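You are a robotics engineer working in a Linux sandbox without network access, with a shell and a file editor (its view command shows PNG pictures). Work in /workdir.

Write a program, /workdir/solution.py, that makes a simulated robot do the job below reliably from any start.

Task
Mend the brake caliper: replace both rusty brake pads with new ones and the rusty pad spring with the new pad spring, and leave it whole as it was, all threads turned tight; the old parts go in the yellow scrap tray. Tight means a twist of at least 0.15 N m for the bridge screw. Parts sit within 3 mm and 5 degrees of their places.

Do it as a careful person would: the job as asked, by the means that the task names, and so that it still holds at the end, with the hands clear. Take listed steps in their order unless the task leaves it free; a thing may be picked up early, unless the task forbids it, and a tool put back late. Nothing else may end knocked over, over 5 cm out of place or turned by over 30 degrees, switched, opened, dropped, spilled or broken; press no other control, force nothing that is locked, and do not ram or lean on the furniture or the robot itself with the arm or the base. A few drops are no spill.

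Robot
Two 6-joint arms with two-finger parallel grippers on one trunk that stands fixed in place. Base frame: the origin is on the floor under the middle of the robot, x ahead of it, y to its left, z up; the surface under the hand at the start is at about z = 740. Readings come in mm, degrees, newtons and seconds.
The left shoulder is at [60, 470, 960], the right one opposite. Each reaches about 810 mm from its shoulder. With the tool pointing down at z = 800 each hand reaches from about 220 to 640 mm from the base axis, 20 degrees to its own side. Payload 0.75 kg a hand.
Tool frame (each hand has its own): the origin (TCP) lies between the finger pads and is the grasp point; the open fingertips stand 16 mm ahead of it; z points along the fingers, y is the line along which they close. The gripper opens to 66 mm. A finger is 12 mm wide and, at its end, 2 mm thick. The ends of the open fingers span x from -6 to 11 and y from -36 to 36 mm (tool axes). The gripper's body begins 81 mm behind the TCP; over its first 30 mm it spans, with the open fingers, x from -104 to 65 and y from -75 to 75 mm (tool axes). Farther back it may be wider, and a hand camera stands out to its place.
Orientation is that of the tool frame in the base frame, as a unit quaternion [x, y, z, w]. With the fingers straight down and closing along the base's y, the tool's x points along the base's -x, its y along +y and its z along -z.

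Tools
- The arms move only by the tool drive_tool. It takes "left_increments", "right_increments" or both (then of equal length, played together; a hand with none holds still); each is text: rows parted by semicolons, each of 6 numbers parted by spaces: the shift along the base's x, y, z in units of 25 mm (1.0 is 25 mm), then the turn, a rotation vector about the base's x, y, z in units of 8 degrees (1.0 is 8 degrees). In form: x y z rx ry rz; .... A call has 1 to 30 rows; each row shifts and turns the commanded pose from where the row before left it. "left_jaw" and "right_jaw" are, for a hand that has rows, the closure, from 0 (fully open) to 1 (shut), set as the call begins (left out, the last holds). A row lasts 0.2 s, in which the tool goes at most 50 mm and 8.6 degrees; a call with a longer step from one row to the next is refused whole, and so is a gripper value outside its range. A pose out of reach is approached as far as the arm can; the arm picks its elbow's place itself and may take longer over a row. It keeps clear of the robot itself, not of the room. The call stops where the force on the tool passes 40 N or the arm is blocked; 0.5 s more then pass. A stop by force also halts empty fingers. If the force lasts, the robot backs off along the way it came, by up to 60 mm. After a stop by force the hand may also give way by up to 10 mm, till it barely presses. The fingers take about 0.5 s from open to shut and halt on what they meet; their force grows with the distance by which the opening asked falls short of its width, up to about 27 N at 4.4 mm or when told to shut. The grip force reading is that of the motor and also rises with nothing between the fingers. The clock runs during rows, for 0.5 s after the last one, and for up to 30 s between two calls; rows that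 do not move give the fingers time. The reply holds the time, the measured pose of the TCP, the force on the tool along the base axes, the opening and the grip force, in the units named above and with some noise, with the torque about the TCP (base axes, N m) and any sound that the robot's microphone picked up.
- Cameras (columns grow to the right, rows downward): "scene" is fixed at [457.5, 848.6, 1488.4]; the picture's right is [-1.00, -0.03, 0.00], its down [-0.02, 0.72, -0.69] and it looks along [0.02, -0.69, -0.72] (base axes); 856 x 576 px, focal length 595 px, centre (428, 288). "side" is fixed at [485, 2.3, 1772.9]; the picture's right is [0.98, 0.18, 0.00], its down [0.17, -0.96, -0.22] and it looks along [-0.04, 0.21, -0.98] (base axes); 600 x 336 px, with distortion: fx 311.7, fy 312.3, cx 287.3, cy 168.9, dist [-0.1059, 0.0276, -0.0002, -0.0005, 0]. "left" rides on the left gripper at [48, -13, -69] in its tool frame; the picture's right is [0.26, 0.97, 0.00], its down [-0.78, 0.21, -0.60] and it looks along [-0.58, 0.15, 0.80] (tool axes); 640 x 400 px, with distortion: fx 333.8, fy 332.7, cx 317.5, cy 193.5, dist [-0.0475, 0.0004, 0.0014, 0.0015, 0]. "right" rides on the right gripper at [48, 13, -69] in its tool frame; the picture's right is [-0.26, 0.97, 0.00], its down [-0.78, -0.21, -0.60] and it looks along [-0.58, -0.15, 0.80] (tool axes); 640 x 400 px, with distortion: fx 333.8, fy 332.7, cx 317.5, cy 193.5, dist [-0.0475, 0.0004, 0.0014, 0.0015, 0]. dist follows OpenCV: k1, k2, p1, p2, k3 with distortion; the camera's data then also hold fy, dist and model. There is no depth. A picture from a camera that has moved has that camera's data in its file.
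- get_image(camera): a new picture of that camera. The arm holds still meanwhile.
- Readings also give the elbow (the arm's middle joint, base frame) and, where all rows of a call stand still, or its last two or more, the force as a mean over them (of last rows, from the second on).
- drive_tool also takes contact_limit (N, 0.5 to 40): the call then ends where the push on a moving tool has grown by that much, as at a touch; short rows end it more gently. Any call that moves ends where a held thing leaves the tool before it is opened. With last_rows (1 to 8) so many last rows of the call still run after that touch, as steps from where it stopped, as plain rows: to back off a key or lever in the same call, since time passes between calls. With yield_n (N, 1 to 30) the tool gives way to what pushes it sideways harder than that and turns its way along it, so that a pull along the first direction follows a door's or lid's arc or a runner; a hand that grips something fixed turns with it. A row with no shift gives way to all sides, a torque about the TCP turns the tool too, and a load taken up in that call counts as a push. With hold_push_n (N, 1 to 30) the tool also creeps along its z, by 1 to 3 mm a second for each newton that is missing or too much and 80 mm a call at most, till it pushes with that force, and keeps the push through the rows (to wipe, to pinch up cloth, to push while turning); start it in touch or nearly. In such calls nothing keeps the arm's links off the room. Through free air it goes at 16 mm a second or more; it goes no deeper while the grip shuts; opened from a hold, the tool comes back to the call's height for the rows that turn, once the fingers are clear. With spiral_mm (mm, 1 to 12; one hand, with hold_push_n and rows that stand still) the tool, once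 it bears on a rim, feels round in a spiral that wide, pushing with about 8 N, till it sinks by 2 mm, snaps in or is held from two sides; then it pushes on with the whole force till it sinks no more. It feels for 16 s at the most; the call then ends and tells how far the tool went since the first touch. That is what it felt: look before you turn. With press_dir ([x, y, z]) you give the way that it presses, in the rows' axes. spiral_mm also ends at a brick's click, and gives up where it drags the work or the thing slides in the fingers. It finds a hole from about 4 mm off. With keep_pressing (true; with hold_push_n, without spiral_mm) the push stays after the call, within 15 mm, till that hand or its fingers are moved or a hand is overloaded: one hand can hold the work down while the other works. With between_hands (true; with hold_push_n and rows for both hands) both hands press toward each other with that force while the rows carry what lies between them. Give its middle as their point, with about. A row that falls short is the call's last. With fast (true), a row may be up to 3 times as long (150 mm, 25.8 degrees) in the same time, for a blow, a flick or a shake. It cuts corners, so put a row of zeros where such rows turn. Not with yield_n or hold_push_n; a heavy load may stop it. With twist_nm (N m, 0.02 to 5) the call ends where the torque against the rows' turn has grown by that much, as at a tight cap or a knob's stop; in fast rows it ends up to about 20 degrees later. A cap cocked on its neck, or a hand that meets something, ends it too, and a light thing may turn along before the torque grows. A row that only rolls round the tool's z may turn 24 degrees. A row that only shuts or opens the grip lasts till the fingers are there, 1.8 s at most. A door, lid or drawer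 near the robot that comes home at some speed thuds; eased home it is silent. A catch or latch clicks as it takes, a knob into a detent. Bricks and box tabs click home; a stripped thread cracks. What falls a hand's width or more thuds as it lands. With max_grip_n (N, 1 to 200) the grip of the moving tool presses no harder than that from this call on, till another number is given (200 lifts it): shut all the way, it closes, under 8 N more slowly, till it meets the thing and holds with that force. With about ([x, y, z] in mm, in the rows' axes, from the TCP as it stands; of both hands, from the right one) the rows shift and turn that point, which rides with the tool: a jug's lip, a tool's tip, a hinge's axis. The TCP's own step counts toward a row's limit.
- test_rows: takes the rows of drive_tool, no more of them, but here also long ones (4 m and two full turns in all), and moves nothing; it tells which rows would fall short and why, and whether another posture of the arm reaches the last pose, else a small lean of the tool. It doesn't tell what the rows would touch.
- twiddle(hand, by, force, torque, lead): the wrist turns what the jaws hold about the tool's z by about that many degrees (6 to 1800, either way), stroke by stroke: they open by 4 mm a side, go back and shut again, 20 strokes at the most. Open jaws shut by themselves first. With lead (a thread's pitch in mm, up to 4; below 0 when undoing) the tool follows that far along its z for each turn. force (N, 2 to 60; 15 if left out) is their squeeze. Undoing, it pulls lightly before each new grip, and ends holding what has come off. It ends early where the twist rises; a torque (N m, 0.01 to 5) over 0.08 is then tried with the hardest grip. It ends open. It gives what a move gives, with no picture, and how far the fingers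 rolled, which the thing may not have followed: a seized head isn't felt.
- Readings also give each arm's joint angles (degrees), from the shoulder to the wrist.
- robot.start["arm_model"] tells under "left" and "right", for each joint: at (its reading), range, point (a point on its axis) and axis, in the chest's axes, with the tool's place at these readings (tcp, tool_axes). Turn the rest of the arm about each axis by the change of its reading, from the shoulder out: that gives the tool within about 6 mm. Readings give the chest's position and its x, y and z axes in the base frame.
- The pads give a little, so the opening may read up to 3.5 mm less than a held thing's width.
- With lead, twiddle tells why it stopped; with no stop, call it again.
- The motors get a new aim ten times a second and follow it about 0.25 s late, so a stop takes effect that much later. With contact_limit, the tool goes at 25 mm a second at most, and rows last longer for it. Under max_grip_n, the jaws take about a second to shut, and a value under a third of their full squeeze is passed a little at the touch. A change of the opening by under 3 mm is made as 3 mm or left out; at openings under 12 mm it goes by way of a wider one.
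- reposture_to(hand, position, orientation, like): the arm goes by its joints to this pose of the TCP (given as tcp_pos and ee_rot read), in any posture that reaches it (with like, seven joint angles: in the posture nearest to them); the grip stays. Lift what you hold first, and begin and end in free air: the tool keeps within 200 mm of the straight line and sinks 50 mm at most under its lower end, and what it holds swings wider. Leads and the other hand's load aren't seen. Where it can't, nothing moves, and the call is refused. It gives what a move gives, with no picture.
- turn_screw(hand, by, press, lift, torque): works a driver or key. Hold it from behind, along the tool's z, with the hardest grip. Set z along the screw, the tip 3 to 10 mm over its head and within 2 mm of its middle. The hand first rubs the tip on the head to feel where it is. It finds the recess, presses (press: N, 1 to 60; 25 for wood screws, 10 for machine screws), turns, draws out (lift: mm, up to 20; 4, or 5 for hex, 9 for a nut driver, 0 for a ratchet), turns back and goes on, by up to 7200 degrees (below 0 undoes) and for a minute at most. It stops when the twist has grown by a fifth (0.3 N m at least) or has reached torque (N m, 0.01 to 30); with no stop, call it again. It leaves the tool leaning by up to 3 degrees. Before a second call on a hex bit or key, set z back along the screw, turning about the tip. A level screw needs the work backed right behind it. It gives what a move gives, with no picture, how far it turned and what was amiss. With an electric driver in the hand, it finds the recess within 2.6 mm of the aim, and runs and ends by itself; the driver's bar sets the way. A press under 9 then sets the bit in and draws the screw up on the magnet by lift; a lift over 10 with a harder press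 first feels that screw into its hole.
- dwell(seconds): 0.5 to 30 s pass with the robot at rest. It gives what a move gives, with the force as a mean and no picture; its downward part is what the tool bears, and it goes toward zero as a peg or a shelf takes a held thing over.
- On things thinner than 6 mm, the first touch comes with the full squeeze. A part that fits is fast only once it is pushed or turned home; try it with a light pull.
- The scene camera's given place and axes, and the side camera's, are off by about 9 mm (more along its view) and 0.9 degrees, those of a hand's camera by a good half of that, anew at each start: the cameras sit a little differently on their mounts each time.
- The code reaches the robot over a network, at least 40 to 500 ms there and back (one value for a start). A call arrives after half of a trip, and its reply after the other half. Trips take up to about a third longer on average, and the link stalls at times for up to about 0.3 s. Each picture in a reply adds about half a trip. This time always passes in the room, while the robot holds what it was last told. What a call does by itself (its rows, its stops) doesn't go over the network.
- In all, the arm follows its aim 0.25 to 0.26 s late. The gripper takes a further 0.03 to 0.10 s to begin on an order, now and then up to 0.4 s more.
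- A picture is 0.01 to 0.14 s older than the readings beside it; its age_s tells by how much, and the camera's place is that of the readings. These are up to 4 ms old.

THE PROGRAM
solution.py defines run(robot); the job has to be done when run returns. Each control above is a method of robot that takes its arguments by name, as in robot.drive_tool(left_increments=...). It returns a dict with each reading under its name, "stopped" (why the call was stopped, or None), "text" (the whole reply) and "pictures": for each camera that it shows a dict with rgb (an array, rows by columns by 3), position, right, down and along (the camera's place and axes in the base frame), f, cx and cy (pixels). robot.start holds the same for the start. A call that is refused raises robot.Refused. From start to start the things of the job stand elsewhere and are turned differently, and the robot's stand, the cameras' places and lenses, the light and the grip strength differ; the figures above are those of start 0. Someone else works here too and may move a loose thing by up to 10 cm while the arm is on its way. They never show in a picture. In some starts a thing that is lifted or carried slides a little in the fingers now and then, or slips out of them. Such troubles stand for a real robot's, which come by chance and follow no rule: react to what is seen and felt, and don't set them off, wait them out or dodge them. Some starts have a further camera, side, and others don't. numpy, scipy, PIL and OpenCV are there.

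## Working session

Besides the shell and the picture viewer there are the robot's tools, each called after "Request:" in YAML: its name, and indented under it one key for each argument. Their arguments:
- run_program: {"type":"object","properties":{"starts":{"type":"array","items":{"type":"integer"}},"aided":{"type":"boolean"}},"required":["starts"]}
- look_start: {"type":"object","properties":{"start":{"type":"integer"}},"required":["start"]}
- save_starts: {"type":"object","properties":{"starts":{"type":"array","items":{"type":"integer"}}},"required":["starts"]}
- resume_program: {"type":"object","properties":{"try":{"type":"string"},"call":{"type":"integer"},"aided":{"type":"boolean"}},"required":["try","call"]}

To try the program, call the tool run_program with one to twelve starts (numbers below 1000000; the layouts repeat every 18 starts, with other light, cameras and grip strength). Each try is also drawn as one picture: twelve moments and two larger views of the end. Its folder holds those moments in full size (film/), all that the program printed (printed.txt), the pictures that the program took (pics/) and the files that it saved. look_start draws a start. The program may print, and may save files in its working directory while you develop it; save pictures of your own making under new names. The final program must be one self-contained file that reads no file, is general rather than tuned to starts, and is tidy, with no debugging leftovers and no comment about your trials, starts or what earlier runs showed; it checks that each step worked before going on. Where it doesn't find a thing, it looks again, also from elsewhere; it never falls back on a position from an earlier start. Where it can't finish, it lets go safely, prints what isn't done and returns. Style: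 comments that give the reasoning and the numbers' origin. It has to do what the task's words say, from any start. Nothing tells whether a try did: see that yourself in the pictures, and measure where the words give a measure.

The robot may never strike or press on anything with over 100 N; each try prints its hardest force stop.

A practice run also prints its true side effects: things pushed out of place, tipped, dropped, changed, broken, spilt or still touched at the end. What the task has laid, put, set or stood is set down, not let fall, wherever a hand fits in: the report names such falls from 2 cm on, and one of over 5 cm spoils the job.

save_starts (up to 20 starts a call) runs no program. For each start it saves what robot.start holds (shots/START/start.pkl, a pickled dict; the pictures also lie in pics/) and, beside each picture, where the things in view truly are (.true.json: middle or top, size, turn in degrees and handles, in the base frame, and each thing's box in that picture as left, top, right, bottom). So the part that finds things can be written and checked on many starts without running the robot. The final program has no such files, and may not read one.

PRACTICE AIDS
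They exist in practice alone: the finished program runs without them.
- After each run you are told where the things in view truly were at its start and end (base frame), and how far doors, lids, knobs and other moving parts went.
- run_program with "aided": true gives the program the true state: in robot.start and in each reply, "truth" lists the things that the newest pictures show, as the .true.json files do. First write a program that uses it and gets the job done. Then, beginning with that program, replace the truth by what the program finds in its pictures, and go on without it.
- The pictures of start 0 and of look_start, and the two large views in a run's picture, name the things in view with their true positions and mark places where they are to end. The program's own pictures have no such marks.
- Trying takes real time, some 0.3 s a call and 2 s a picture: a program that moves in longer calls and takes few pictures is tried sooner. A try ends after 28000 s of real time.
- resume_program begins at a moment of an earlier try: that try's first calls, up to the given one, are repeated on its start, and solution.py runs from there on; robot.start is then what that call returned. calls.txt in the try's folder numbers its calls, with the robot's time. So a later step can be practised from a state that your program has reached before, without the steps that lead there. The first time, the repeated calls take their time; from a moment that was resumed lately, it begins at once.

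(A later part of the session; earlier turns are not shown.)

```bash
cd /workdir; cat src/e_arm.py; cat x_tw.py; cat x_dev.py
```

```text
# ---------------------------------------------------------------------------------------------
# The arms. Joint angles here: azimuth, upper arm from upright, elbow bend, forearm roll, wrist
# bend, tool roll. All zero is the arm stretched straight up.
# ---------------------------------------------------------------------------------------------

DOWN = np.diag([-1., 1, -1])        # fingers straight down, closing along the base's y
TIP = np.array([3., 0, 16])         # between the fingertips, in the tool's axes
FULL_GAP = 66.
# The ranges of robot.start["arm_model"] in these angles, less a margin for sag. The elbow keeps
# 17 degrees of bend, since a stretched arm cannot correct its reach.
LOWEST = np.array([-170, -85, 17, -165, 12, -168.])
HIGHEST = np.array([170, 80.3, 160, 165, 121, 168.])
# Half of the band in which each joint's friction holds it still, from reversing small steps.
FRICTION = np.array([.15, .8, .42, .15, .2, .15])
# Where the middle of that band lies, since the arm sags, and by how much this may differ.
SAG, SAG_RANGE = np.array([[0, -.8, -.55, 0, 0, 0], [.3, .9, .8, .4, .5, .4]])
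PARKED = np.array([0, -20, 115, 0, 85, 0.])
STILL = "0 0 0 0 0 0"


class Trouble(Exception):
    """A step did not work."""


class Stuck(Trouble):
    """A part does not follow a light pull."""


class Lost(Trouble):
    """A thing is not where it was believed to be."""

    def __init__(self, thing, how):
        super().__init__("the %s %s" % (thing.name, how))
        self.thing = thing


def sweep(start, goal, pace):
    """Joints along the even way from start to goal; a pace of 6 is about 50 mm a row."""
    count = int(abs(goal - start) @ (1.2, 1.2, 1, 1, 1, .8) / pace) + 1
    return [start + (goal - start) * (k + 1) / count for k in range(count)]


def hoisted(q, angle):
    """Raising the upper arm lifts the hand by about 7 mm a degree; the wrist makes up for its tilt."""
    return np.clip(q + (0, -angle, 0, 0, angle, 0), LOWEST, HIGHEST)


class Arm:
    """One arm: its kinematics, its calibration and moves that land where they are meant to."""

    def __init__(self, robot, side):
        self.robot, self.side = robot, side
        model = robot.start["arm_model"][side]
        points = np.array(model["point"])
        self.shoulder = points[1] + np.round(robot.start["chest position"])
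        self.links = [norm(b - a) for a, b in
                      ((points[1], points[3]), (points[3], points[5]), (points[5], model["tcp"]))]
        self.sag, self.held, self.adrift, self.touching, self.rows_played = SAG, None, True, False, 0
        self.base = self.grip = None
        self.joints = self.aim = self.inverse(self.reading(robot.start))
        self.note(robot.start)
        self.mount = inv(self.reading(robot.start)) @ camera_pose(robot.start["pictures"][side])
        # Joint offsets (6), shoulder shift (3), sag of shoulder and elbow (2), camera mount (6),
        # and what is left over near the posture of the last picture (6).
        self.errors, self.seen_at = np.zeros(23), self.joints

    def reading(self, reply):
        return pose(reply[self.side + "_tcp_pos"],
                    Rotation.from_quat(reply[self.side + "_ee_rot"]).as_matrix())

    def chain(self, q):
        """Elbow, wrist and the tool's pose, as the motors would report them."""
        base = rot_z(q[0])
        upper, fore = base @ rot_y(q[1]), base @ rot_y(q[1] + q[2])
        tool = fore @ rot_z(q[3]) @ rot_y(q[4]) @ rot_z(q[5])
        elbow = self.shoulder + self.links[0] * upper[:, 2]
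        wrist = elbow + self.links[1] * fore[:, 2]
        return elbow, wrist, pose(wrist + self.links[2] * tool[:, 2], tool)

    def forward(self, q):
        return self.chain(q)[2]

    def inverse(self, tools):
        """Joints for one or many reported poses, elbow up; beyond reach it comes out straight."""
        upper, fore, hand = self.links
        wrist = tools[..., :3, 3] - hand * tools[..., :3, 2] - self.shoulder
        far = norm(wrist, axis=-1)
        rise, inner, bend = np.arccos(np.clip(
            [wrist[..., 2] / far, (far ** 2 + upper ** 2 - fore ** 2) / (2 * upper * far),
             (far ** 2 - upper ** 2 - fore ** 2) / (2 * upper * fore)], -1, 1))
        azimuth, pitch = np.arctan2(wrist[..., 1], wrist[..., 0]), rise - inner + bend
        ca, sa, cp, sp = np.cos(azimuth), np.sin(azimuth), np.cos(pitch), np.sin(pitch)
        forearm = np.array([[ca * cp, sa * cp, -sp], [-sa, ca, 0 * ca], [ca * sp, sa * sp, cp]])
        m = np.einsum("ij...,...jk->ik...", forearm, tools[..., :3, :3])
        return np.degrees(np.stack([azimuth, rise - inner, bend, np.arctan2(m[1, 2], m[0, 2]),
                                    np.arccos(np.clip(m[2, 2], -1, 1)), np.arctan2(m[2, 1], -m[2, 0])], -1))

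    def rough_joints(self, tools):
        return self.inverse(shifted(tools, -self.errors[6:9])) - self.errors[:6]

    def strain(self, tools):
        """How ill poses suit the arm: its aim scatters as it stretches and as the hand leans."""
        q = self.rough_joints(tools)
        lean = np.degrees(np.arccos(np.clip(-tools[..., 2, 2], -1, 1)))
        spare = np.minimum(q - LOWEST, HIGHEST - q).min(-1)
        cost = (np.clip(50 - q[..., 2], 0, None) / 11) ** 2 + (lean / 22) ** 2 + (q[..., 5] / 200) ** 2
        return np.where((spare > 3) & (lean < 68), cost + np.clip(7 - spare, 0, None) ** 2 / 4, np.inf)

    def nearness(self, q):
        return np.exp(-.5 * np.sum(((q - self.seen_at) / (15, 15, 25, 25, 25, 80)) ** 2))

    def place(self, q=None):
        """The true pose of the tool at these joint readings."""
        q, errors = self.joints if q is None else q, self.errors
        bent = q + errors[:6]
        bent[1:3] += errors[9:11] * (np.sin(np.radians([q[1], q[1] + q[2]])) - (.75, 1))
        tool = shifted(self.forward(bent), errors[6:9])
        return motion(errors[17:] * self.nearness(q), tool[:3, 3]) @ tool

    def camera(self, tool=None):
        return (self.place() if tool is None else tool) @ motion(self.errors[11:17], TIP) @ self.mount

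    def joints_for(self, tool):
        """The readings at which the tool truly has this pose; None if the arm cannot take it."""
        q = self.rough_joints(tool)
        for _ in range(2):
            q = self.inverse(tool @ inv(self.place(q)) @ self.forward(q))
        return q if np.all((q >= LOWEST) & (q <= HIGHEST)) else None

    def note(self, reply):
        self.reply = reply
        self.gap = reply[self.side + "_finger_gap"]
        self.joints = self.inverse(self.reading(reply))

    def anchor(self):
        """Rows are steps from the robot's own command; this sets that command to a known pose.

        A stop moves the command, and over many rows it creeps by some millimetres."""
        aim, self.rows_played = self.forward(self.aim), 0
        try:
            self.note(self.robot.reposture_to(
                hand=self.side, position=aim[:3, 3].tolist(), like=self.reply[self.side + "_joint angles"],
                orientation=Rotation.from_matrix(aim[:3, :3]).as_quat().tolist()))
            self.adrift = bool(self.reply["stopped"])
        except self.robot.Refused:
            self.adrift = True

    def drive(self, aims, jaw=None, rest=0):
        """Plays joint aims, one a row. Returns the reason if the robot stopped the call."""
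        if self.adrift or (self.rows_played > 36 and not self.touching):
            self.anchor()
        poses, rows = [self.forward(q) for q in (self.aim, *aims)], []
        for a, b in zip(poses, poses[1:]):
            row = change_between(a, b) / (25, 25, 25, 8, 8, 8)
            parts = int(max(norm(row[:3]) / 1.95, norm(row[3:]) / 1.07)) + 1
            rows += [" ".join("%.6f" % x for x in row / parts)] * parts
        rows += [STILL] * rest
        self.rows_played += len(rows)
        options = {} if jaw is None else {self.side + "_jaw": float(np.clip(jaw, 0, 1))}
        for first in range(0, len(rows), 30):
            options[self.side + "_increments"] = ";".join(rows[first:first + 30])
            try:
                reply = self.robot.drive_tool(**options)
            except self.robot.Refused as refusal:
                self.adrift = True
                raise Trouble("a move was refused: %s" % refusal) from refusal
            self.note(reply)
            stopped = reply["stopped"] or ("out of reach" in reply["text"] and "out of reach")
            if stopped:
                self.aim = self.joints + self.sag
                self.anchor()
                if self.held and "left the tool" in stopped:
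                    raise Lost(self.held, "slipped out of the fingers")
                return stopped
        if len(aims):
            self.aim = aims[-1]

    def follow(self, path, touching=False, rest=0):
        """Moves the joints along a path, the aims leading each joint by its sag and friction."""
        lead, band = self.aim - self.joints, 1.3 * FRICTION
        if not (self.touching or self.adrift):
            self.sag = np.clip(self.sag, lead - band, lead + band).clip(SAG - SAG_RANGE, SAG + SAG_RANGE)
        aims, slack, last = [], np.clip(lead - self.sag, -band, band), self.joints
        for q in path:
            step = q - last
            wanted = np.sign(step) * np.maximum(FRICTION, np.sign(step) * slack)
            slack = slack + (wanted - slack) * np.clip(abs(step) / .08, 0, 1)
            aims.append(q + self.sag + slack)
            last = q
        self.touching = touching
        return self.drive(aims, rest=rest)

    def path_through(self, poses):
        path = [self.joints_for(tool) for tool in poses]
        if any(q is None for q in path):
            raise Trouble("the %s arm cannot reach %s" % (self.side, poses[-1][:3, 3].round()))
        return path

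    def glide(self, target, pace=8., touching=False):
        """Goes straight to a pose, in rows of `pace` mm and at most half as many degrees."""
        start = self.place()
        change = change_between(start, target)
        count = int(max(norm(change[:3]), 2 * norm(change[3:])) / pace) + 1
        poses = [motion(change * (k + 1) / count, start[:3, 3]) @ start for k in range(count)]
        return self.follow(self.path_through(poses), touching)

    def miss(self, target, point=TIP):
        """How far a point of the tool is from where the target pose puts it, and the turn left."""
        tool = self.place()
        return change_between(tool, target, carry(tool, point))

    def settle(self, target, sideways=1., upright=1.5, point=TIP, tries=6):
        """Nudges the tool in free air until it is at the pose; friction leaves it short at first."""
        for _ in range(tries):
            miss, tool = self.miss(target, point), self.place()
            if norm(miss[:2]) < sideways and abs(miss[2]) < upright and norm(miss[3:]) < 1.2:
                return True
            miss[3:] *= norm(miss[3:]) > 1
            if self.glide(motion(miss, carry(tool, point)) @ tool, 10):
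                break
        return False

    def approach(self, target, pace, sideways, upright, tries=6):
        """Glides to a pose and settles there. Returns whether nothing was in the way."""
        if not self.glide(target, pace):
            self.settle(target, sideways, upright, tries=tries)
        return norm(self.miss(target)[:3]) < 7

    def lower(self, target, enough=1.5, point=TIP, presses=(1, 4, 7)):
        """Sinks to a pose against light contact, and tells how far above it the tool stays.

        The arm gives about 2 mm for each newton, so aiming 7 mm too deep is still a light push."""
        for press in presses:
            self.glide(raised(target, -press), 3, touching=True)
            high = -self.miss(target, point)[2]
            if high < enough:
                break
        return high

    def rise(self, height):
        """Goes straight up by so much; where it cannot, the upper arm lifts the hand in an arc."""
        target = raised(self.place(), height)
        if height > 5 and self.joints_for(target) is not None:
            self.glide(target)
        elif height > 5:
            self.follow(sweep(self.joints, hoisted(self.joints, height / 7), 2))

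    def open_to(self, gap):
        self.drive([], jaw=1 - gap / FULL_GAP, rest=2)

    def shut(self):
        self.drive([], jaw=1, rest=4)

def _yaw(job, screw):
    job.picture('scene'); p = screw.place()[:3, 3]
    t = min((t for t in _S['truth'] if t['name'] == 'bridge screw'), key=lambda t: norm(np.array(t['centre'][:2]) - p[:2]))
    return t['yaw']
def _scan(job, s, first, last, n, grip=True):
    arm = s.arm; s.flats = 0; s.swing(first - np.sign(last - first) * 4); s.swing(first)
    if grip: s.grip(first)
    out = []
    for y in np.linspace(first, last, n + 1)[1:]:
        s.swing(y, 3.1, touching=True); m = arm.reply[arm.side + '_moment'][2]
        out.append('%.2f' % m + (':%d:%.1f' % (_yaw(job, s.screw), arm.gap) if grip else ''))
        if arm.gap < 9: break
    print('  ', 'grip' if grip else 'idle', first, last, ' '.join(out)); s.let_go(not grip or s.holding())
def _exp(job):
    for screw, sense in zip(job.screws, (1, -1)):
        s = Spinner(job, screw); s.come_down(); s.look(); print('   start', _yaw(job, screw))
        for sg in (sense, -sense):
            _scan(job, s, -20 * sg, 20 * sg, 6, False); _scan(job, s, -20 * sg, 20 * sg, 16)
        _scan(job, s, 20, -40, 20)
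        s.leave()
Job.steps = lambda self: (_S.update(k=1), [('exp', lambda: _exp(self))])[1]


# ---- development harness ----
import pickle as _pk, time as _tm, traceback as _tb, builtins as _bi
np.set_printoptions(precision=1, suppress=True, linewidth=250)
RESUME = None
STOP_AFTER = None
LIMIT = 4500
_T = open('trace.txt', 'w', buffering=1)
_S = dict(calls=0, time=0., truth=None, pics=0, job=None, origin=None, depth=0)
def tr(*a): _bi.print('%4d %5.0f' % (_S['calls'], _S['time']), *a, file=_T)
def print(*a): tr('##', *a); (a and str(a[0]).startswith(('  ', 'Stopped', 'The ', 'Not'))) and _bi.print('%d %.0fs' % (_S['calls'], _S['time']), *a)
class _Spy:
    def __init__(s, robot): s._r, s.start, s.Refused = robot, robot.start, robot.Refused
    def __getattr__(s, name):
        f = getattr(s._r, name)
        def g(**k):
            _S['calls'] += 1
            if _S['time'] > LIMIT: raise RuntimeError('harness time limit')
            try: r = f(**k)
            except s.Refused as e: tr('REFUSED', name, e); raise
            _S['time'] = r.get('time', _S['time'])
            if name == 'get_image':
                _S['pics'] += 1; t = r.get('truth'); _S['truth'] = t['things'] if isinstance(t, dict) else t; _S['data'] = r['pictures'][k['camera']]
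            else:
                extra = [l for l in r['text'].split('\n') if not l.startswith(('chest', 'left_', 'right_', 'time', 'left ', 'right '))]
                if r.get('stopped') or 'out of reach' in r['text'] or 'sound' in r['text'] or 'hear' in r['text']: tr('REPLY', name, r.get('stopped'), '|', ' '.join(extra)[:200])
            return r
        return g
_NAMES = {'new pad': ('new brake pad', 0), 'rusty pad': ('rusty brake pad', 0), 'new spring': ('new pad spring', 6.3), 'rusty spring': ('rusty pad spring', 6.3),
          'bridge': ('pad bridge', 8), 'first screw': ('bridge screw', -8.5), 'second screw': ('bridge screw', -8.5), 'scrap tray': ('yellow scrap tray', 20)}
def _rel(thing):
    job = _S['job']; P = thing.place()
    if job.caliper.known():
        C = job.caliper.place(); C = C @ pose(rotation=rot_z(180 * (C[0, 0] < 0))); P = inv(C) @ P
    return P
def _vs(thing):
    if thing.name not in _NAMES or not thing.known(): return ''
    n, dz = _NAMES[thing.name]; P = _rel(thing); c = carry(P, (0, 0, dz)); s = 'at %s yaw %.0f tilt %.0f' % (c, yaw_of(P), angle_between(P[:3, 2], EZ))
    ts = [t for t in _S['truth'] or [] if t['name'] == n]
    if ts and _S['origin'] is not None:
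        t = min(ts, key=lambda t: norm(t['centre'] - _S['origin'] - c))
        s += ' ERR %s yaw %.0f tilt %s' % (c - (t['centre'] - _S['origin']), wrapped(yaw_of(P) - t['yaw'] - 90, 180), t.get('tilt'))
    return s
_fits = []
_fit = fit
def fit(*a, **k): r = _fit(*a, **k); _S['fit'] = r; return r
def _wrap(cls, name, before=None, after=None):
    f = getattr(cls, name)
    def g(self, *a, **k):
        if before: before(self, *a, **k)
        r = f(self, *a, **k)
        if after: after(r, self, *a, **k)
        return r
    setattr(cls, name, g)
def _state(job):
    ref = lambda b: None if b is None else ('arm', job.arms.index(b)) if b in job.arms else ('thing', job.things.index(b))
    plain = lambda o, skip: {k: v for k, v in vars(o).items() if k not in skip and isinstance(v, (int, float, str, bool, np.ndarray, np.generic, type(None)))}
    return dict(state=job.state.copy(), doubt=job.doubt.copy(), things=[(ref(t.base), plain(t, ('errors', 'base', 'span', 'paint'))) for t in job.things],
                arms=[(ref(a.held), plain(a, ('errors', 'held', 'span'))) for a in job.arms], busy=ref(job.busy), job=plain(job, ('state', 'doubt', 'busy')), casts=job.casts)
def _restore(job, st):
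    de = lambda r: None if r is None else (job.arms if r[0] == 'arm' else job.things)[r[1]]
    job.state[:] = st['state']; job.doubt[:] = st['doubt']; job.busy = de(st['busy']); vars(job).update(st['job']); job.casts = st['casts']
    for t, (b, v) in zip(job.things, st['things']): vars(t).update(v); t.base = de(b)
    for a, (h, v) in zip(job.arms, st['arms']): vars(a).update(v); a.held = de(h)
def _b_learn(self, picture, arm, thing, along=(), **k): _S['pre'] = _state(self); _S['was'] = inv(arm.camera()) @ thing.place()
def _a_learn(ok, self, picture, arm, thing, along=(), **k):
    f = _S['fit']; now = inv(arm.camera()) @ thing.place(); d = change_between(np.eye(4), inv(_S['was']) @ now, thing.shape.middle)
    tr('  learn#%d p%d' % (len(_fits), _S['pics']), arm.side[0], thing.name, 'ok' if ok else 'NO', '%d/%.2f' % (f.count, f.share), 'd %.1f/%.1f' % (norm(d[:3]), norm(d[3:])), _vs(thing))
    st = _S['pre']; st['doubt'] = st['doubt'].astype(np.float32)
    _fits.append(dict(pic=_S['pics'], call=_S['calls'], side=arm.side, thing=self.things.index(thing) if thing in self.things else None, along=[self.things.index(x) for x in along], k=k, st=st, ok=ok, truth=_S['truth']))
_wrap(Cell, 'learn', _b_learn, _a_learn)
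_pics = {}
def _a_pic(p, self, camera): _pics[_S['pics']] = dict(_S['data'], rgb=cv2.imencode('.jpg', np.asarray(_S['data']['rgb'], np.uint8), [1, 97, cv2.IMWRITE_JPEG_SAMPLING_FACTOR, cv2.IMWRITE_JPEG_SAMPLING_FACTOR_444])[1], camera=camera)
_wrap(Cell, 'picture', None, _a_pic)
_drv = []
_wrap(Arm, 'drive', lambda self, aims, *a, **k: _S.update(d0=(self.joints.copy(), self.aim.copy())), lambda r, self, aims, *a, **k: _drv.append(dict(
    side=self.side, call=_S['calls'], t=_S['time'], q0=_S['d0'][0], aim0=_S['d0'][1], aims=np.array(aims), q=self.joints.copy(), aim=self.aim.copy(), sag=self.sag.copy(), touching=self.touching,
    held=bool(self.held), stop=r, k=k, M=self.reply[self.side + '_moment'], F=self.reply[self.side + '_wrist_force'], gap=self.gap)))
_wrap(Arm, 'settle', lambda self, *a, **k: _S.update(c0=_S['calls']), lambda r, self, target, s=0, u=0, point=TIP, **k: tr('  settle', r, _S['calls'] - _S['c0'], self.miss(target, point)))
_wrap(Arm, 'lower', None, lambda r, self, target, e=0, point=TIP, *a, **k: tr('  lower %.1f' % r, self.miss(target, point)))
_wrap(Arm, 'shut', None, lambda r, self: tr('  shut %.1f force %.0f' % (self.gap, self.reply[self.side + '_gripper_force'])))
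_wrap(Handler, 'pick', lambda self, arm, part, g: tr('pick', part.name, arm.side, 'w', g.width, 'x%.1f' % g.extra, 'lean %.0f' % angle_between((part.place() @ g.pose)[:3, 2], -EZ), arm.rough_joints(part.place() @ g.pose).round(), _vs(part)))
_wrap(Handler, 'set_down', lambda self, arm, base, local: tr('set_down', base and base.name, local[:3, 3], '%.0f' % yaw_of(local)))
_wrap(Handler, 'release', lambda self, arm, base, local, d: tr('release', _vs(arm.held), 'lead', (arm.aim - arm.joints - arm.sag)))
_wrap(Mover, 'find', lambda self, thing, *a, **k: tr('find', thing.name), lambda r, self, thing, *a, **k: tr('found', r, r and thing.place()[:3, 3], r and round(yaw_of(thing.place()))))
_wit = []
_wrap(Mover, 'witnesses', None, lambda r, self, point: _wit.append(dict(pics=list(range(_S['pics'] - len(r) + 1, _S['pics'] + 1)), cams=[w.camera for w in r], st=_state(self), truth=_S['truth'], point=point)))
_wrap(Mover, 'whereabouts', lambda self, part, near: tr('whereabouts', part.name, near), lambda r, self, part, near: (_wit[-1].update(thing=self.things.index(part), found=r), tr(' wit#%d' % (len(_wit) - 1), *['%s up %s' % (p[:3, 3], p[2, :3]) for p in r])))
_wrap(Job, 'locate', None, lambda r, self, part: tr('located', r, part.base and part.base.name, r and part.place()[2, :3], _vs(part)))
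_wrap(Handler, 'plan_aside', None, lambda r, self, part, *a: tr('aside', r[0].side, 'rel', r[1].pose[:3, 2], 'tip', carry(r[1].pose, TIP), 'w', r[1].width, 'to', r[2][:3, 3], 'up', r[2][2, :3], 'lean %.0f' % angle_between((r[2] @ r[1].pose)[:3, 2], -EZ)))
_wrap(Handler, 'refit', lambda self, p, arm: _S.update(was0=arm.held.on(arm)), lambda r, self, p, arm: tr('  refit', change_between(_S['was0'], arm.held.on(arm), TIP), 'gap %.1f' % arm.gap))
_wrap(Spinner, '__init__', None, lambda r, self, *a: tr('spinner', self.arm.side, self.lean, self.low, self.high))
_wrap(Spinner, 'let_go', lambda self, held: tr(' stroke', 'ok' if held else 'MISS', 'gap %.1f' % self.arm.gap, 'flats', self.flats, 'rise %.1f' % self.rise()))
_wrap(Spinner, 'lifts_out', None, lambda r, self: tr(' lifts', r))
_wrap(Spinner, 'force_on', None, lambda r, self, a: tr(' twist %.2f' % r))
_job_init, _steps, _attempt, _run = Job.__init__, Job.steps, Job.attempt, run
def _init(self, robot):
    _job_init(self, robot); _S['job'] = self
    if RESUME:
        ck = _pk.load(open(RESUME, 'rb')); _restore(self, ck['st']); _S.update(calls=ck['calls'], origin=ck['origin'], first=ck['step'], album=ck['album'])
        self.album = [(np.unpackbits(g).reshape(400, 640) > 0, Lens(dict(l, rgb=np.zeros((400, 640)))), c) for g, l, c in ck['album']]
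        r = robot.dwell(seconds=.5)
        for a in self.arms: a.note(r)
Job.__init__ = _init
def _my_steps(self):
    st = _steps(self); _S['names'] = [n for n, _ in st]; _S['k'] = _S.get('first', 0)
    return st[_S['k']:STOP_AFTER]
Job.steps = _my_steps
def _my_attempt(self, step):
    alb = [(np.packbits(g), dict(f=l.focal[0], fy=l.focal[1], cx=l.centre[0], cy=l.centre[1], dist=l.dist), c) for g, l, c in self.album]
    _pk.dump(dict(st=_state(self), calls=_S['calls'], origin=_S['origin'], step=_S['k'], album=alb), open('ck%02d.pkl' % _S['k'], 'wb'))
    tr('CHECKPOINT', _S['k']); _S['k'] += 1
    return _attempt(self, step)
Job.attempt = _my_attempt
def run(robot):
    spy = _Spy(robot); t0 = _tm.time()
    global RESUME
    if isinstance(RESUME, list):
        r = robot.dwell(seconds=.5); here = np.r_[r['left_tcp_pos'], r['right_tcp_pos']]
        def off(p):
            st = _pk.load(open(p, 'rb'))['st']; s0 = _pk.load(open(p.rsplit('/', 1)[0] + '/start.pkl', 'rb'))
            class R: start = s0
            return norm(here - np.concatenate([Arm(R, side).forward(v['joints'])[:3, 3] for side, (_, v) in zip(('left', 'right'), st['arms'])]))
        RESUME = min(RESUME, key=off); _bi.print('resume', RESUME[14:], '%.1f' % off(RESUME))
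    if RESUME: spy.start = _pk.load(open(RESUME.rsplit('/', 1)[0] + '/start.pkl', 'rb'))
    else:
        t = robot.start.get('truth'); t = t['things'] if isinstance(t, dict) else t
        b = [x for x in t or [] if x['name'] == 'pad bridge']
        if b: _S['origin'] = np.array([*b[0]['centre'][:2], 740.])
    _pk.dump(dict(spy.start), open('start.pkl', 'wb'))
    try: _run(spy)
    except Exception: e = _tb.format_exc(); tr(e); _bi.print(e[-700:])
    finally:
        _pk.dump(dict(fits=_fits, pics=_pics, drv=_drv, wit=_wit), open('fits.pkl', 'wb'))
        _bi.print('calls %d pics %d sim %.0fs real %.0fs cpu %.0fs' % (_S['calls'], _S['pics'], _S['time'], _tm.time() - t0, _tm.process_time()))
_wrap(Job, 'sort_out', None, lambda r, self, f, things, *a: tr('sorted', *['%s %.0f' % (t.name, yaw_of(t.place())) for t in things]))
```

```bash
cd /workdir; ls; ls tries 2>/dev/null | tail -40; d=$(ls -d */046_start110 2>/dev/null); echo $d; ls $d | head -40; cat $d/printed.txt | tail -30
```

```text
__pycache__
an1.py
an2.py
an3.py
an4.py
an5.py
an6.py
bd.sh
build.sh
cal0.pkl
cal1.pkl
carry.py
d3
dev.py
drv.py
ed.py
finger.pkl
fv.py
kin.py
layouts.py
lg.py
lib0.py
m1.txt
m2.txt
m_boss.py
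m_cal.py
m_cal2.py
m_finger.py
m_kin.py
m_rack.py
m_spring.py
m_steel.py
m_tray.py
meas.py
mk.sh
mock.py
mon.txt
mont.py
old
pics
pl6.py
plot.py
runs
s014.pkl
s015.pkl
s016.pkl
sag.py
shots
shv.py
solution.py
src
src_025
src_045
st1.py
start0
summ.py
t1.py
t2.py
t_dbg.py
t_drv.py
t_ends.py
t_flip.py
t_flip2.py
t_h2.py
t_hand.py
t_holes.py
t_hunt.py
t_n2.py
t_niche.py
t_reach.py
t_reach2.py
t_refit.py
t_room.py
t_tmp.py
t_tmp2.py
t_wit.py
trs.py
trs2.py
tru.py
trv.sh
tw.py
v
wv.py
wv2.py
x1.py
x2.py
x3.py
x4.py
x5.py
x6.py
x7.py
x8.py
x_carry.py
x_common.py
x_dev.py
x_drop.py
x_flip.py
x_slip.py
x_tw.py
zoom.py
runs/046_start110
calls.txt
ck00.pkl
ck01.pkl
ck02.pkl
ck03.pkl
ck04.pkl
ck05.pkl
ck06.pkl
ck07.pkl
ck08.pkl
ck09.pkl
ck10.pkl
ck11.pkl
ck12.pkl
ck13.pkl
ck14.pkl
film
film.png
fits.pkl
pics
printed.txt
solution.py
start.pkl
trace.txt
1045 1997s   the first screw took up to 0.19 N m
1500 2744s   the second screw took up to 0.17 N m
1500 2744s The caliper is mended.
calls 1502 pics 156 sim 2755s real 1238s cpu 62s
```

```bash
cd /workdir; cat src/j_job.py
```

```text
# ---------------------------------------------------------------------------------------------
# The job.
# ---------------------------------------------------------------------------------------------

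def make_pad(name, plate):
    # The tab is 4.7 thick and stands 12 mm over the deck; the fingertips stop 2.5 mm above that.
    grips = pinches((-4.65, 0, 22.5), EX, 4.5, 10)
    # A pad that lies flat can be stood up by the edges of its tab, or only moved by its body.
    makeshifts = [*all_round([(-4.65, 0, 21), (-4.65, 0, 24)], EY, 27.5, 12, 1),
                  *all_round([(-4.65, 0, 26)], EX, 4.5, 10, 1),
                  *all_round([(0, y, z) for y in (-30, 0, 30) for z in (-22, 3)], EX, 13.5, 12, 2),
                  *all_round([(x, y, -9) for x in (-3, 3) for y in (-25, 25)], EZ, 45.4, 12, 3)]
    return Part(name, pad_shape(plate), plate, 360, 64, grips, makeshifts,
                [(rot_y(90), 25), (rot_y(-90), 30)])


def make_spring(name, paint):
    # By the sides of its hump; across its ends only if it cannot be reached otherwise.
    grips = pinches((0, 0, 3.5), EY, 20, 10) + pinches((0, 0, 4), EX, 37.3, 10, 4)
    # A skew grip turns the spring square to the fingers as they shut.
    makeshifts = [grip for axis, width, skews in ((EY, 20, (0, 15, -15, 28, -28, 40, -40)), (EX, 37.3, (0, 20, -20)))
                  for skew in skews for slant in (-16, -8, 0, 8, 16) for along in ((-10, 0, 10) if width == 20 else (0,))
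                  for grip in pinches(rot_z(90) @ axis * along + EZ * 3, rot_z(skew) @ axis, width,
                                      12 + (skew / 11) ** 2, 1 + abs(skew) / 10 + (slant / 7) ** 2 + width // 30, slant)]
    makeshifts += [*all_round([(0, -9, 6), (0, 9, 6)], EX, 37.3, 10, 2),
                   *all_round([(x, 0, z) for x in (-12, 12) for z in (8, 11)], EY, 18.5, 12, 2),
                   *all_round([(0, -29, .4), (0, 29, .4)], EX, 37.3, 10, 3, (8, 5), 15)]
    # From its back it is taken by one wing and turned until it stands on the other, past upright;
    # let go, it tips over the right way up.
    tilts = [(rot_x(side * angle), angle / 3) for angle in (25, 45, 60, 67, 74) for side in (1, -1)]
    return Part(name, spring_shape(paint), paint, 180, 28, grips, makeshifts, [*tilts, (rot_x(180), 50)])


def make_bridge():
    return Part("bridge", bridge_shape(), YELLOW, 180, 30, pinches((0, 0, 9.5), EX, 25.2, 7),
                all_round([(0, y, 12) for y in (-25, 0, 25)], EX, 25.2, 10, 1))


PAD_SEATS = [pose((side * PAD_SEAT, 0, PAD_HEIGHT), rot_z(90 + 90 * side)) for side in (-1, 1)]
SPRING_SEATS = [pose((0, 0, SPRING_SEAT), rot_z(yaw)) for yaw in (0, 180)]
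BRIDGE_SEATS = [pose((0, 0, DECK), rot_z(yaw)) for yaw in (0, 180)]
RACK_SLOTS = [pose((x, 0, 36)) for x in (-27, 27)]
SCREW_SEATS = [pose((0, side * SCREW_SPAN, HEAD_SEAT)) for side in (1, -1)]


class Job(Handler):
    def __init__(self, robot):
        self.caliper = Thing("caliper", caliper_shape(), RED, resting(0, 180))
        self.rack = Thing("rack", rack_shape(), BLUE, resting(0, 180))
        self.key = Thing("hex key", key_shape(), GREEN, resting(0, 360))
        self.tray = Thing("scrap tray", tray_shape(), YELLOW, resting(0, 180))
        self.bridge = make_bridge()
        self.screws = [Thing(which + " screw", screw_shape()) for which in ("first", "second")]
        self.old_pads = [make_pad("rusty pad", RUST) for _ in range(2)]
        self.new_pads = [make_pad("new pad", BLUE) for _ in range(2)]
        self.old_spring, self.new_spring = make_spring("rusty spring", RUST), make_spring("new spring", STEEL)
        self.unsure, self.bridge_stuck, self.retakes = [], False, 6
        for parts, seats in (([self.bridge], BRIDGE_SEATS), ([self.old_spring, self.new_spring], SPRING_SEATS),
                             (self.old_pads + self.new_pads, PAD_SEATS)):
            for part in parts:
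                part.niches += [(self.caliper, seat) for seat in seats]
        for pad in self.new_pads:
            pad.niches += [(self.rack, slot @ pose(rotation=rot_z(yaw))) for slot in RACK_SLOTS for yaw in (0, 180)]
        super().__init__(robot, [self.caliper, self.rack, self.key, self.tray, self.bridge, *self.screws,
                                 *self.old_pads, *self.new_pads, self.old_spring, self.new_spring])

    def steps(self):
        first, second = self.screws
        return [("find the parts", self.survey),
                ("undo the first screw", lambda: Spinner(self, first).undo()),
                ("undo the second screw", lambda: Spinner(self, second).undo()),
                ("take off the bridge", self.remove_bridge),
                ("scrap the rusty spring", lambda: self.scrap(self.old_spring)),
                ("scrap the first rusty pad", lambda: self.scrap(self.old_pads[0])),
                ("scrap the second rusty pad", lambda: self.scrap(self.old_pads[1])),
                ("fit the first new pad", lambda: self.fit_pad(1)),
                ("fit the second new pad", lambda: self.fit_pad(2)),
                ("fit the new spring", self.fit_spring),
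                ("put the bridge back", self.fit_bridge),
                ("drop the first screw into its hole", lambda: Spinner(self, first).centre()),
                ("drop the second screw into its hole", lambda: Spinner(self, second).centre()),
                ("tighten the first screw", lambda: self.tighten(first)),
                ("tighten the second screw", lambda: self.tighten(second))]

    def attempt(self, step):
        """Runs a step. After a mishap it frees the hand and begins that step again."""
        for tries_left in range(15, -1, -1):
            try:
                self.free_hand()
                return step()
            except Trouble as trouble:
                if isinstance(trouble, Lost):
                    self.forget(trouble.thing)
                if not tries_left:
                    raise
                print("  %s; trying again" % trouble)

    def free_hand(self):
        """Sets down what the hand holds, or draws it back from what it is at."""
        arm = self.busy
        if arm and arm.held:
            self.check_hold(arm)
            self.put_aside(arm)
        elif arm and self.room(arm.place(), arm.gap, self.scenery()) < 5:
            arm.open_to(max(arm.gap, 20))
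            arm.glide(backed(arm.place(), 30), 5)

    def let_down(self):
        """The last resort for a held part: straight down onto whatever is below, and let go."""
        arm = self.busy
        if arm and arm.held:
            for _ in range(25):
                if arm.lower(raised(arm.place(), -12), 6, presses=(2,)) > 6:
                    break
            self.release(arm, None, arm.held.place(), spread(5, 5))

    def withdraw(self):
        """Leaves the hands empty and clear of the work, however the job has ended."""
        for action in (self.free_hand, self.let_down, lambda: self.use(None)):
            try:
                action()
            except Trouble as trouble:
                print("  %s" % trouble)

    def need(self, thing):
        """Looks for a thing unless its place is known."""
        fallen = isinstance(thing, Part) and thing.last is not None
        if not (thing.known() or (fallen and self.locate(thing)) or self.find(thing, 6 if fallen else 30)):
            raise Trouble("the %s is nowhere to be seen" % thing.name)

    def locate(self, part):
        """Finds a part that has fallen or been moved, whichever way up and wherever it has come to rest."""
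        part.doubted = True
        self.widen(self.tray, standing(8, 2))   # it is light, and what falls may shift it
        for point in islice(self.leads(part), 5):
            # What shows in the tray may be other scrap that has toppled, so it is tried last.
            for place in sorted(self.whereabouts(part, point), key=self.in_tray):
                self.lay(part, place)
                share = sum(self.inspect(part, 190, bearing) for bearing in (-50, 50))
                if share > .8 or (share and self.inspect(part, 190)):
                    return True
                if part.base is self.tray and part.paint == RUST:
                    return True
                self.put(part, None, None, SURE)
        return False

    def lay(self, part, place):
        """Believes a part at a pose: in or on a fixture that it touches, else on the bench."""
        touched = [base for base in (self.caliper, self.rack)
                   if base.shape.clearance(carry(inv(base.place()) @ place, part.shape.spots)).min() < 3]
        base = self.tray if self.in_tray(place) else touched[0] if touched else None
        flat = level(place, [rest for rest, _ in part.stances])
        if base:
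            self.put(part, base, inv(base.place()) @ place, spread(2, 3))
        elif abs(place - flat)[2, 3] < 4 and angle_between(place[2, :3], flat[2, :3]) < 6:
            self.put(part, None, flat, upright_doubt(flat, 2, 2) + spread(.4, 1))
        else:
            self.put(part, None, place, spread(2, 3))

    def in_tray(self, place):
        return self.tray.known() and (abs(carry(inv(self.tray.place()), place[:3, 3])) < (72, 97, 55)).all()

    def seated(self, part, seats):
        """Whether a part sits within the task's 3 mm and 5 degrees, less what the pictures may err."""
        if part.base is not self.caliper:
            return False
        misses = [change_between(seat, part.on(self.caliper)) for seat in seats]
        return any(norm(miss[:3]) < 2.7 and norm(miss[3:]) < 4.3 for miss in misses)

    def survey(self):
        for arm in self.arms:
            self.learn_fingers(Picture(self.robot.start["pictures"][arm.side]), arm)
        for arm in self.arms:
            self.go(arm, PARKED)
        for part, seat in [(self.bridge, BRIDGE_SEATS[0]), *zip(self.screws, SCREW_SEATS),
                           *zip(self.old_pads, PAD_SEATS), (self.old_spring, SPRING_SEATS[0])]:
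            self.put(part, self.caliper, seat, SURE)
        self.need(self.caliper)
        # Views from several sides tell each arm's joint errors apart.
        for arm in sorted(self.arms, key=lambda each: each is not self.busy):
            seen = [self.inspect(self.caliper, distance, bearing, [arm], [self.bridge])
                    for distance, bearing in ((300, 0), (230, -70), (200, 70), (180, 140), (180, -130))]
            if np.count_nonzero(seen) < 2:
                raise Lost(self.caliper, "does not show to the %s hand" % arm.side)
        for pad, slot in zip(self.new_pads, RACK_SLOTS):
            self.put(pad, self.rack, slot, SURE)
        self.need(self.rack)
        self.sort_out(self.rack, self.new_pads, 200, spread(.4, .4), spread((.7, 1.5, .5), 1))
        # The key is only kept clear of. Its block is as grey as the bench; two holes show which way it runs.
        if self.key.known() or self.find(self.key, tries=8):
            self.sort_out(self.key, [self.key], 270, standing(2, 4), standing(2, 3))
            self.inspect(self.key, 270)
        self.need(self.new_spring)
        self.need(self.tray)
        self.floor = BENCH

    def sort_out(self, fixture, things, distance, play, doubt):
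        """Tells which way round things stand that look much alike either way, by which outline fits better."""
        agreed = np.zeros((len(things), 2))
        for bearing in (-60, 60):
            self.inspect(fixture, distance, bearing)
            arm = self.busy
            picture = self.snap(arm)
            for k, flip in np.ndindex(agreed.shape):
                thing, place = things[k], things[k].place() @ pose(rotation=rot_z(180 * flip))
                agreed[k, flip] += fit(picture, arm.camera(), [(thing.shape, place)], self.scenery(arm, [thing]),
                                       play, place[:3, 3]).count
        for thing, flip in zip(things, agreed.argmax(1)):
            self.put(thing, thing.base, thing.local @ motion(thing.errors) @ pose(rotation=rot_z(180 * flip)), doubt)

    def take(self, part, places, lift, care=1., extra=0.):
        """Gets a part into a hand that can bring it to one of the places, by way of the bench if need be."""
        for _ in range(6):
            self.need(part)
            cost, arm, grip, relay = self.plan(part, places, lift, care, extra)
            if np.isinf(cost):
                self.bring_out(part)
                continue
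            self.pick(arm, part, grip)
            if relay is None:
                return arm
            self.set_down(arm, None, relay)
        raise Trouble("no good grip on the " + part.name)

    def remove_bridge(self):
        """The loose screws hang in the bridge and go with it."""
        self.need(self.bridge)
        if self.bridge_stuck and self.seated(self.bridge, BRIDGE_SEATS):
            # It did not come off before, so a screw may still be in its thread.
            self.seat_screws()
            for screw in self.screws:
                Spinner(self, screw).undo()
        self.bridge_stuck = False
        if self.bridge.base is self.caliper:
            self.hang_screws(SCREW_FREE)
            places = self.bench_places(self.bridge)
            way = norm(places[:, :3, 3] - self.caliper.place()[:3, 3], axis=1) / 200
            # The middle of the bench is the only part that both arms reach; it is kept free.
            extra = way + 3 * (abs(places[:, 1, 3]) < 130)
            try:
                arm = self.take(self.bridge, places, 25, extra=extra)
            except Stuck:
                self.bridge_stuck = True
                raise
            self.hang_screws(0)
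            self.set_down(arm, None, self.best_place(arm, places, 25, extra))
        self.hang_screws(9)

    def hang_screws(self, rise):
        for screw, seat in zip(self.screws, SCREW_SEATS):
            self.put(screw, self.bridge, raised(seat, rise - DECK), SURE)

    def tray_places(self, part, strays=()):
        """Poses on the tray's floor, 12 mm from its wall, and a cost for each: scrap goes near the wall,
        which leaves room for the rest, and keeps 15 mm from other scrap."""
        spots = np.array([pose((x, y, TRAY_FLOOR - BENCH), rot_z(yaw)) for x in range(-48, 49, 16)
                          for y in range(-72, 73, 18) for yaw in range(0, 360, 20)])
        places = np.concatenate([spots @ flat for flat in part.flats])
        points = np.array([carry(place, part.shape.spots[::8])[:, :2] for place in places])
        inside = (abs(points) < (63, 88)).all((1, 2))
        taken = np.vstack([[1000, 0, 0], *strays, *(carry(other.on(self.tray), other.shape.spots[::3])
                                                    for other in self.things
                                                    if other.base is self.tray and other is not part)])
        crowding = (1 - KDTree(taken[:, :2]).query(points[inside])[0].min(1) / 15).clip(0)
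        return self.tray.place() @ places[inside], 30 * crowding + .5 - abs(places[inside, 0, 3]) / 100

    def check_tray(self, picture, arm):
        """From too near for its outline, the tray's paint has to show where it should, or it is looked
        for anew. Returns points on its floor where scrap lies that has been moved or has toppled."""
        rays = picture.rays(picture.grid.reshape(-1, 2))
        paints = first_hit(arm.camera(), rays, self.scenery(arm))[1].reshape(picture.grid.shape[:2])
        yellow, rusty = picture.paint[[YELLOW, RUST], 2::4, 2::4] > .5
        expected, plain = paints == YELLOW, ~rusty & ~np.isin(paints, (RUST, DIM))
        if (expected & yellow & plain).sum() < .7 * ((expected | yellow) & plain).sum():
            self.forget(self.tray)
            self.need(self.tray)
            return ()
        rays = rays[ndimage.binary_erosion(expected & rusty, iterations=2).ravel()]
        return carry(inv(self.tray.place()), on_plane(arm.camera(), rays, BENCH + TRAY_FLOOR + 3))

    def scrap(self, part):
        self.need(self.tray)
        self.need(part)
        if part.base is self.tray and not part.dropped:
            return
        if not self.inspect(self.tray, 300):
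            raise Lost(self.tray, "is not where it was")
        places, extra = self.tray_places(part)
        if part.base is self.tray:
            # It fell in, and may lean on the wall or on other scrap: it is laid down like the rest.
            self.retakes -= 1
            if self.retakes < 0 or np.isinf(self.plan(part, places, 50)[0]):
                return self.unsure.append("the %s fell into the tray and was left as it lay" % part.name)
        arm = self.take(part, places, 50, extra=extra)
        place = self.best_place(arm, places, 50, extra)
        self.bring_over(arm, place, 50)
        places, extra = self.tray_places(part, self.check_tray(self.check_hold(arm, self.tray), arm))
        place = self.best_place(arm, places, 50, extra + norm(places - place, axis=(1, 2)) / 100)
        self.set_down(arm, self.tray, inv(self.tray.place()) @ place)

    def fit_pad(self, count):
        """Sees to it that so many new pads are seated."""
        for pad in self.new_pads:
            self.need(pad)
        pads = [pad for pad in self.new_pads if not self.seated(pad, PAD_SEATS)]
        if len(pads) <= 2 - count:
            return
        places = self.caliper.place() @ np.array(
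            [seat for seat in PAD_SEATS if not any(self.seated(pad, [seat]) for pad in self.new_pads)])
        # A pad that has gone astray comes first; else the pairing that strains the arms least.
        pads.sort(key=lambda pad: (pad.base is not self.caliper, pad.base is self.rack))
        if len(pads) == 2 and pads[0].base is self.rack:
            costs = [sum(self.plan(pad, place[None], pad.draw, 2)[0] for pad, place in zip(order, places))
                     for order in (pads, pads[::-1])]
            pads, places = pads[::1 if costs[0] < costs[1] else -1], places[:1]
        arm = self.take(pads[0], places, pads[0].draw, 2)
        seat = self.hover(arm, places, 70)
        # The window is 2 mm longer than the pad; the slot beside the disc 1.5 mm wider.
        out = EX * np.sign(seat[0, 3])
        self.corner_first(arm, seat, EY, 41, 52, 10, [
            (6, -4.5, -3.5 * out, 1), (-7, -4.5, -3.5 * out, 1), (-7, 4.5, 3 * out, 1), (-10, 5.5, 3 * out, .3),
            (-16, 3.5, 3 * out, 0), (-30, 1, 3 * out, 0), (-48, 0, out, 0)])
        self.seat(arm, seat)

    def fit_spring(self):
        self.need(self.new_spring)
        if self.seated(self.new_spring, SPRING_SEATS):
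            return
        places = self.caliper.place() @ np.array(SPRING_SEATS)
        arm = self.take(self.new_spring, places, 28, 2)
        seat = self.hover(arm, places, 35)
        # It passes between the tabs, 18 mm above its seat, with 1.8 mm to spare on either side.
        self.corner_first(arm, seat, EX, 19, 18, 15, [
            (5, -3.5, ORIGIN, 1), (-5, -3.5, ORIGIN, 1), (-5, 4, ORIGIN, 1), (-9, 3.5, ORIGIN, 0)])
        arm.settle(self.carrying(arm, raised(self.caliper.place() @ seat, 9)), 1, 2)
        self.seat(arm, seat)

    def hover(self, arm, places, height):
        """Brings the held part over the seat that suits its grip, by way of a place from which both
        show well. Returns that seat in the caliper's axes."""
        seat = inv(self.caliper.place()) @ self.best_place(arm, places, height)
        for back in (45, 0):
            tool = backed(self.carrying(arm, raised(self.caliper.place() @ seat, height)), back)
            if arm.joints_for(tool) is not None:
                self.travel(arm, tool)
                self.check_hold(arm, self.caliper)
        self.best_place(arm, self.caliper.place() @ seat[None], height)     # it may have slid on the way
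        return seat

    def corner_first(self, arm, seat, along, half, rim, tilt, stages):
        """Enters a close opening with one lower corner, then slides to that end and levels out.

        The arm's aim scatters by more than the play, but a tilted part has several mm of it.
        Each stage gives that corner's height over the rim, its shift toward its own end, a
        further shift, and the share of the tilt that is left. All is in the caliper's axes."""
        def tool(end, height, shift, aside, tilted):
            corner = seat[:3, 3] + end * half + bottom
            local = turned(seat, np.cross(EZ, end) * tilt * tilted, corner)
            return self.carrying(arm, self.caliper.place() @ shifted(local, end * shift + aside + EZ * (rim + height)))

        bottom = EZ * arm.held.shape.corners[:, 2].min()
        ends = sorted((along, -along), key=lambda each: arm.strain(tool(each, *stages[0])))
        if arm.strain(tool(ends[1], *stages[0])) > 6:
            ends[1] = ends[0]
        for end in (ends[0], ends[0], ends[1]):
            arm.glide(tool(end, *stages[0]), 5)
            arm.settle(tool(end, *stages[0]), 1.2, 2, carry(arm.held.on(arm), bottom))
            self.check_hold(arm, self.caliper)
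            lowest = carry(arm.held.on(arm), bottom)
            arm.settle(tool(end, *stages[0]), 1.2, 2, lowest)
            if all(arm.lower(tool(end, *stage), 2.5, lowest, (0, 3)) < 3.5 for stage in stages[1:]):
                return
            arm.glide(raised(arm.place(), arm.miss(tool(end, *stages[0]))[2] + 10), 4)
            self.check_hold(arm, self.caliper)
        raise Trouble("the %s does not go into the caliper" % arm.held.name)

    def seat(self, arm, seat):
        """Lowers the part until it bears."""
        part = arm.held
        high = arm.lower(self.carrying(arm, self.caliper.place() @ seat), 1)
        if high > 5:
            arm.glide(raised(arm.place(), part.draw), 4)
            raise Trouble("the %s does not reach its seat" % part.name)
        self.leave_in(arm, seat)

    def leave_in(self, arm, seat):
        """Lets the part go, and measures how it sits."""
        part = arm.held
        self.release(arm, self.caliper, seat, spread(1.5, 2.5))
        if not sum([self.sees(arm, part, .3), self.inspect(part, 170, 60, [arm])]):
            raise Lost(part, "does not show in its seat")
        if not self.seated(part, [seat]):
            raise Trouble("the %s sits askew" % part.name)

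    def fit_bridge(self):
        self.need(self.bridge)
        if self.seated(self.bridge, BRIDGE_SEATS):
            return self.seat_screws()
        places = self.caliper.place() @ np.array(BRIDGE_SEATS)
        if not (self.bridge.doubted or self.inspect(self.bridge, 170, 90)):
            raise Lost(self.bridge, "is not where it was")
        arm = self.take(self.bridge, places, 30, 2)
        self.hang_screws(0)
        seat = self.hover(arm, places, 30)

        def tool(height, shift=ORIGIN):
            return self.carrying(arm, shifted(self.caliper.place() @ seat, shift + EZ * height))

        arm.approach(tool(16), 4, .8, 1.5)
        high = arm.lower(tool(0), 1.5, presses=(2, 4))
        # Its hollow feet go over bushes 4 mm high; on top of them it circles until it drops.
        for radius in (1.5, 3, 4.5):
            for angle in range(0, 360, 90):
                if high > 2:
                    arm.follow(arm.path_through([tool(-3, rot_z(angle + more) @ EX * radius)
                                                 for more in (22, 45, 67, 90)]), touching=True)
                    high = -arm.miss(tool(0))[2]
        if high > 2:
            arm.glide(tool(30), 4)
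            raise Trouble("the bridge does not sit down")
        self.hang_screws(SCREW_FREE)
        self.leave_in(arm, seat)
        self.seat_screws()

    def seat_screws(self):
        """The bushes hold the bridge to 0.5 mm, and its screws stand loose on their threads."""
        self.put(self.bridge, self.caliper, BRIDGE_SEATS[0], spread(.5, .5))
        for screw, place in zip(self.screws, SCREW_SEATS):
            self.put(screw, self.caliper, raised(place, SCREW_FREE), spread(.3, 1))

    def tighten(self, screw):
        if not Spinner(self, screw).tighten():
            self.unsure.append("the twist on the %s read too low" % screw.name)


def run(robot):
    job = Job(robot)
    steps = job.steps()
    try:
        while steps:
            print(steps[0][0])
            job.attempt(steps[0][1])
            steps.pop(0)
        print("Not done: %s." % "; ".join(job.unsure) if job.unsure else "The caliper is mended.")
    except Trouble as trouble:
        print("Stopped, since %s. Not done: %s." % (trouble, "; ".join(name for name, _ in steps)))
    job.withdraw()
```

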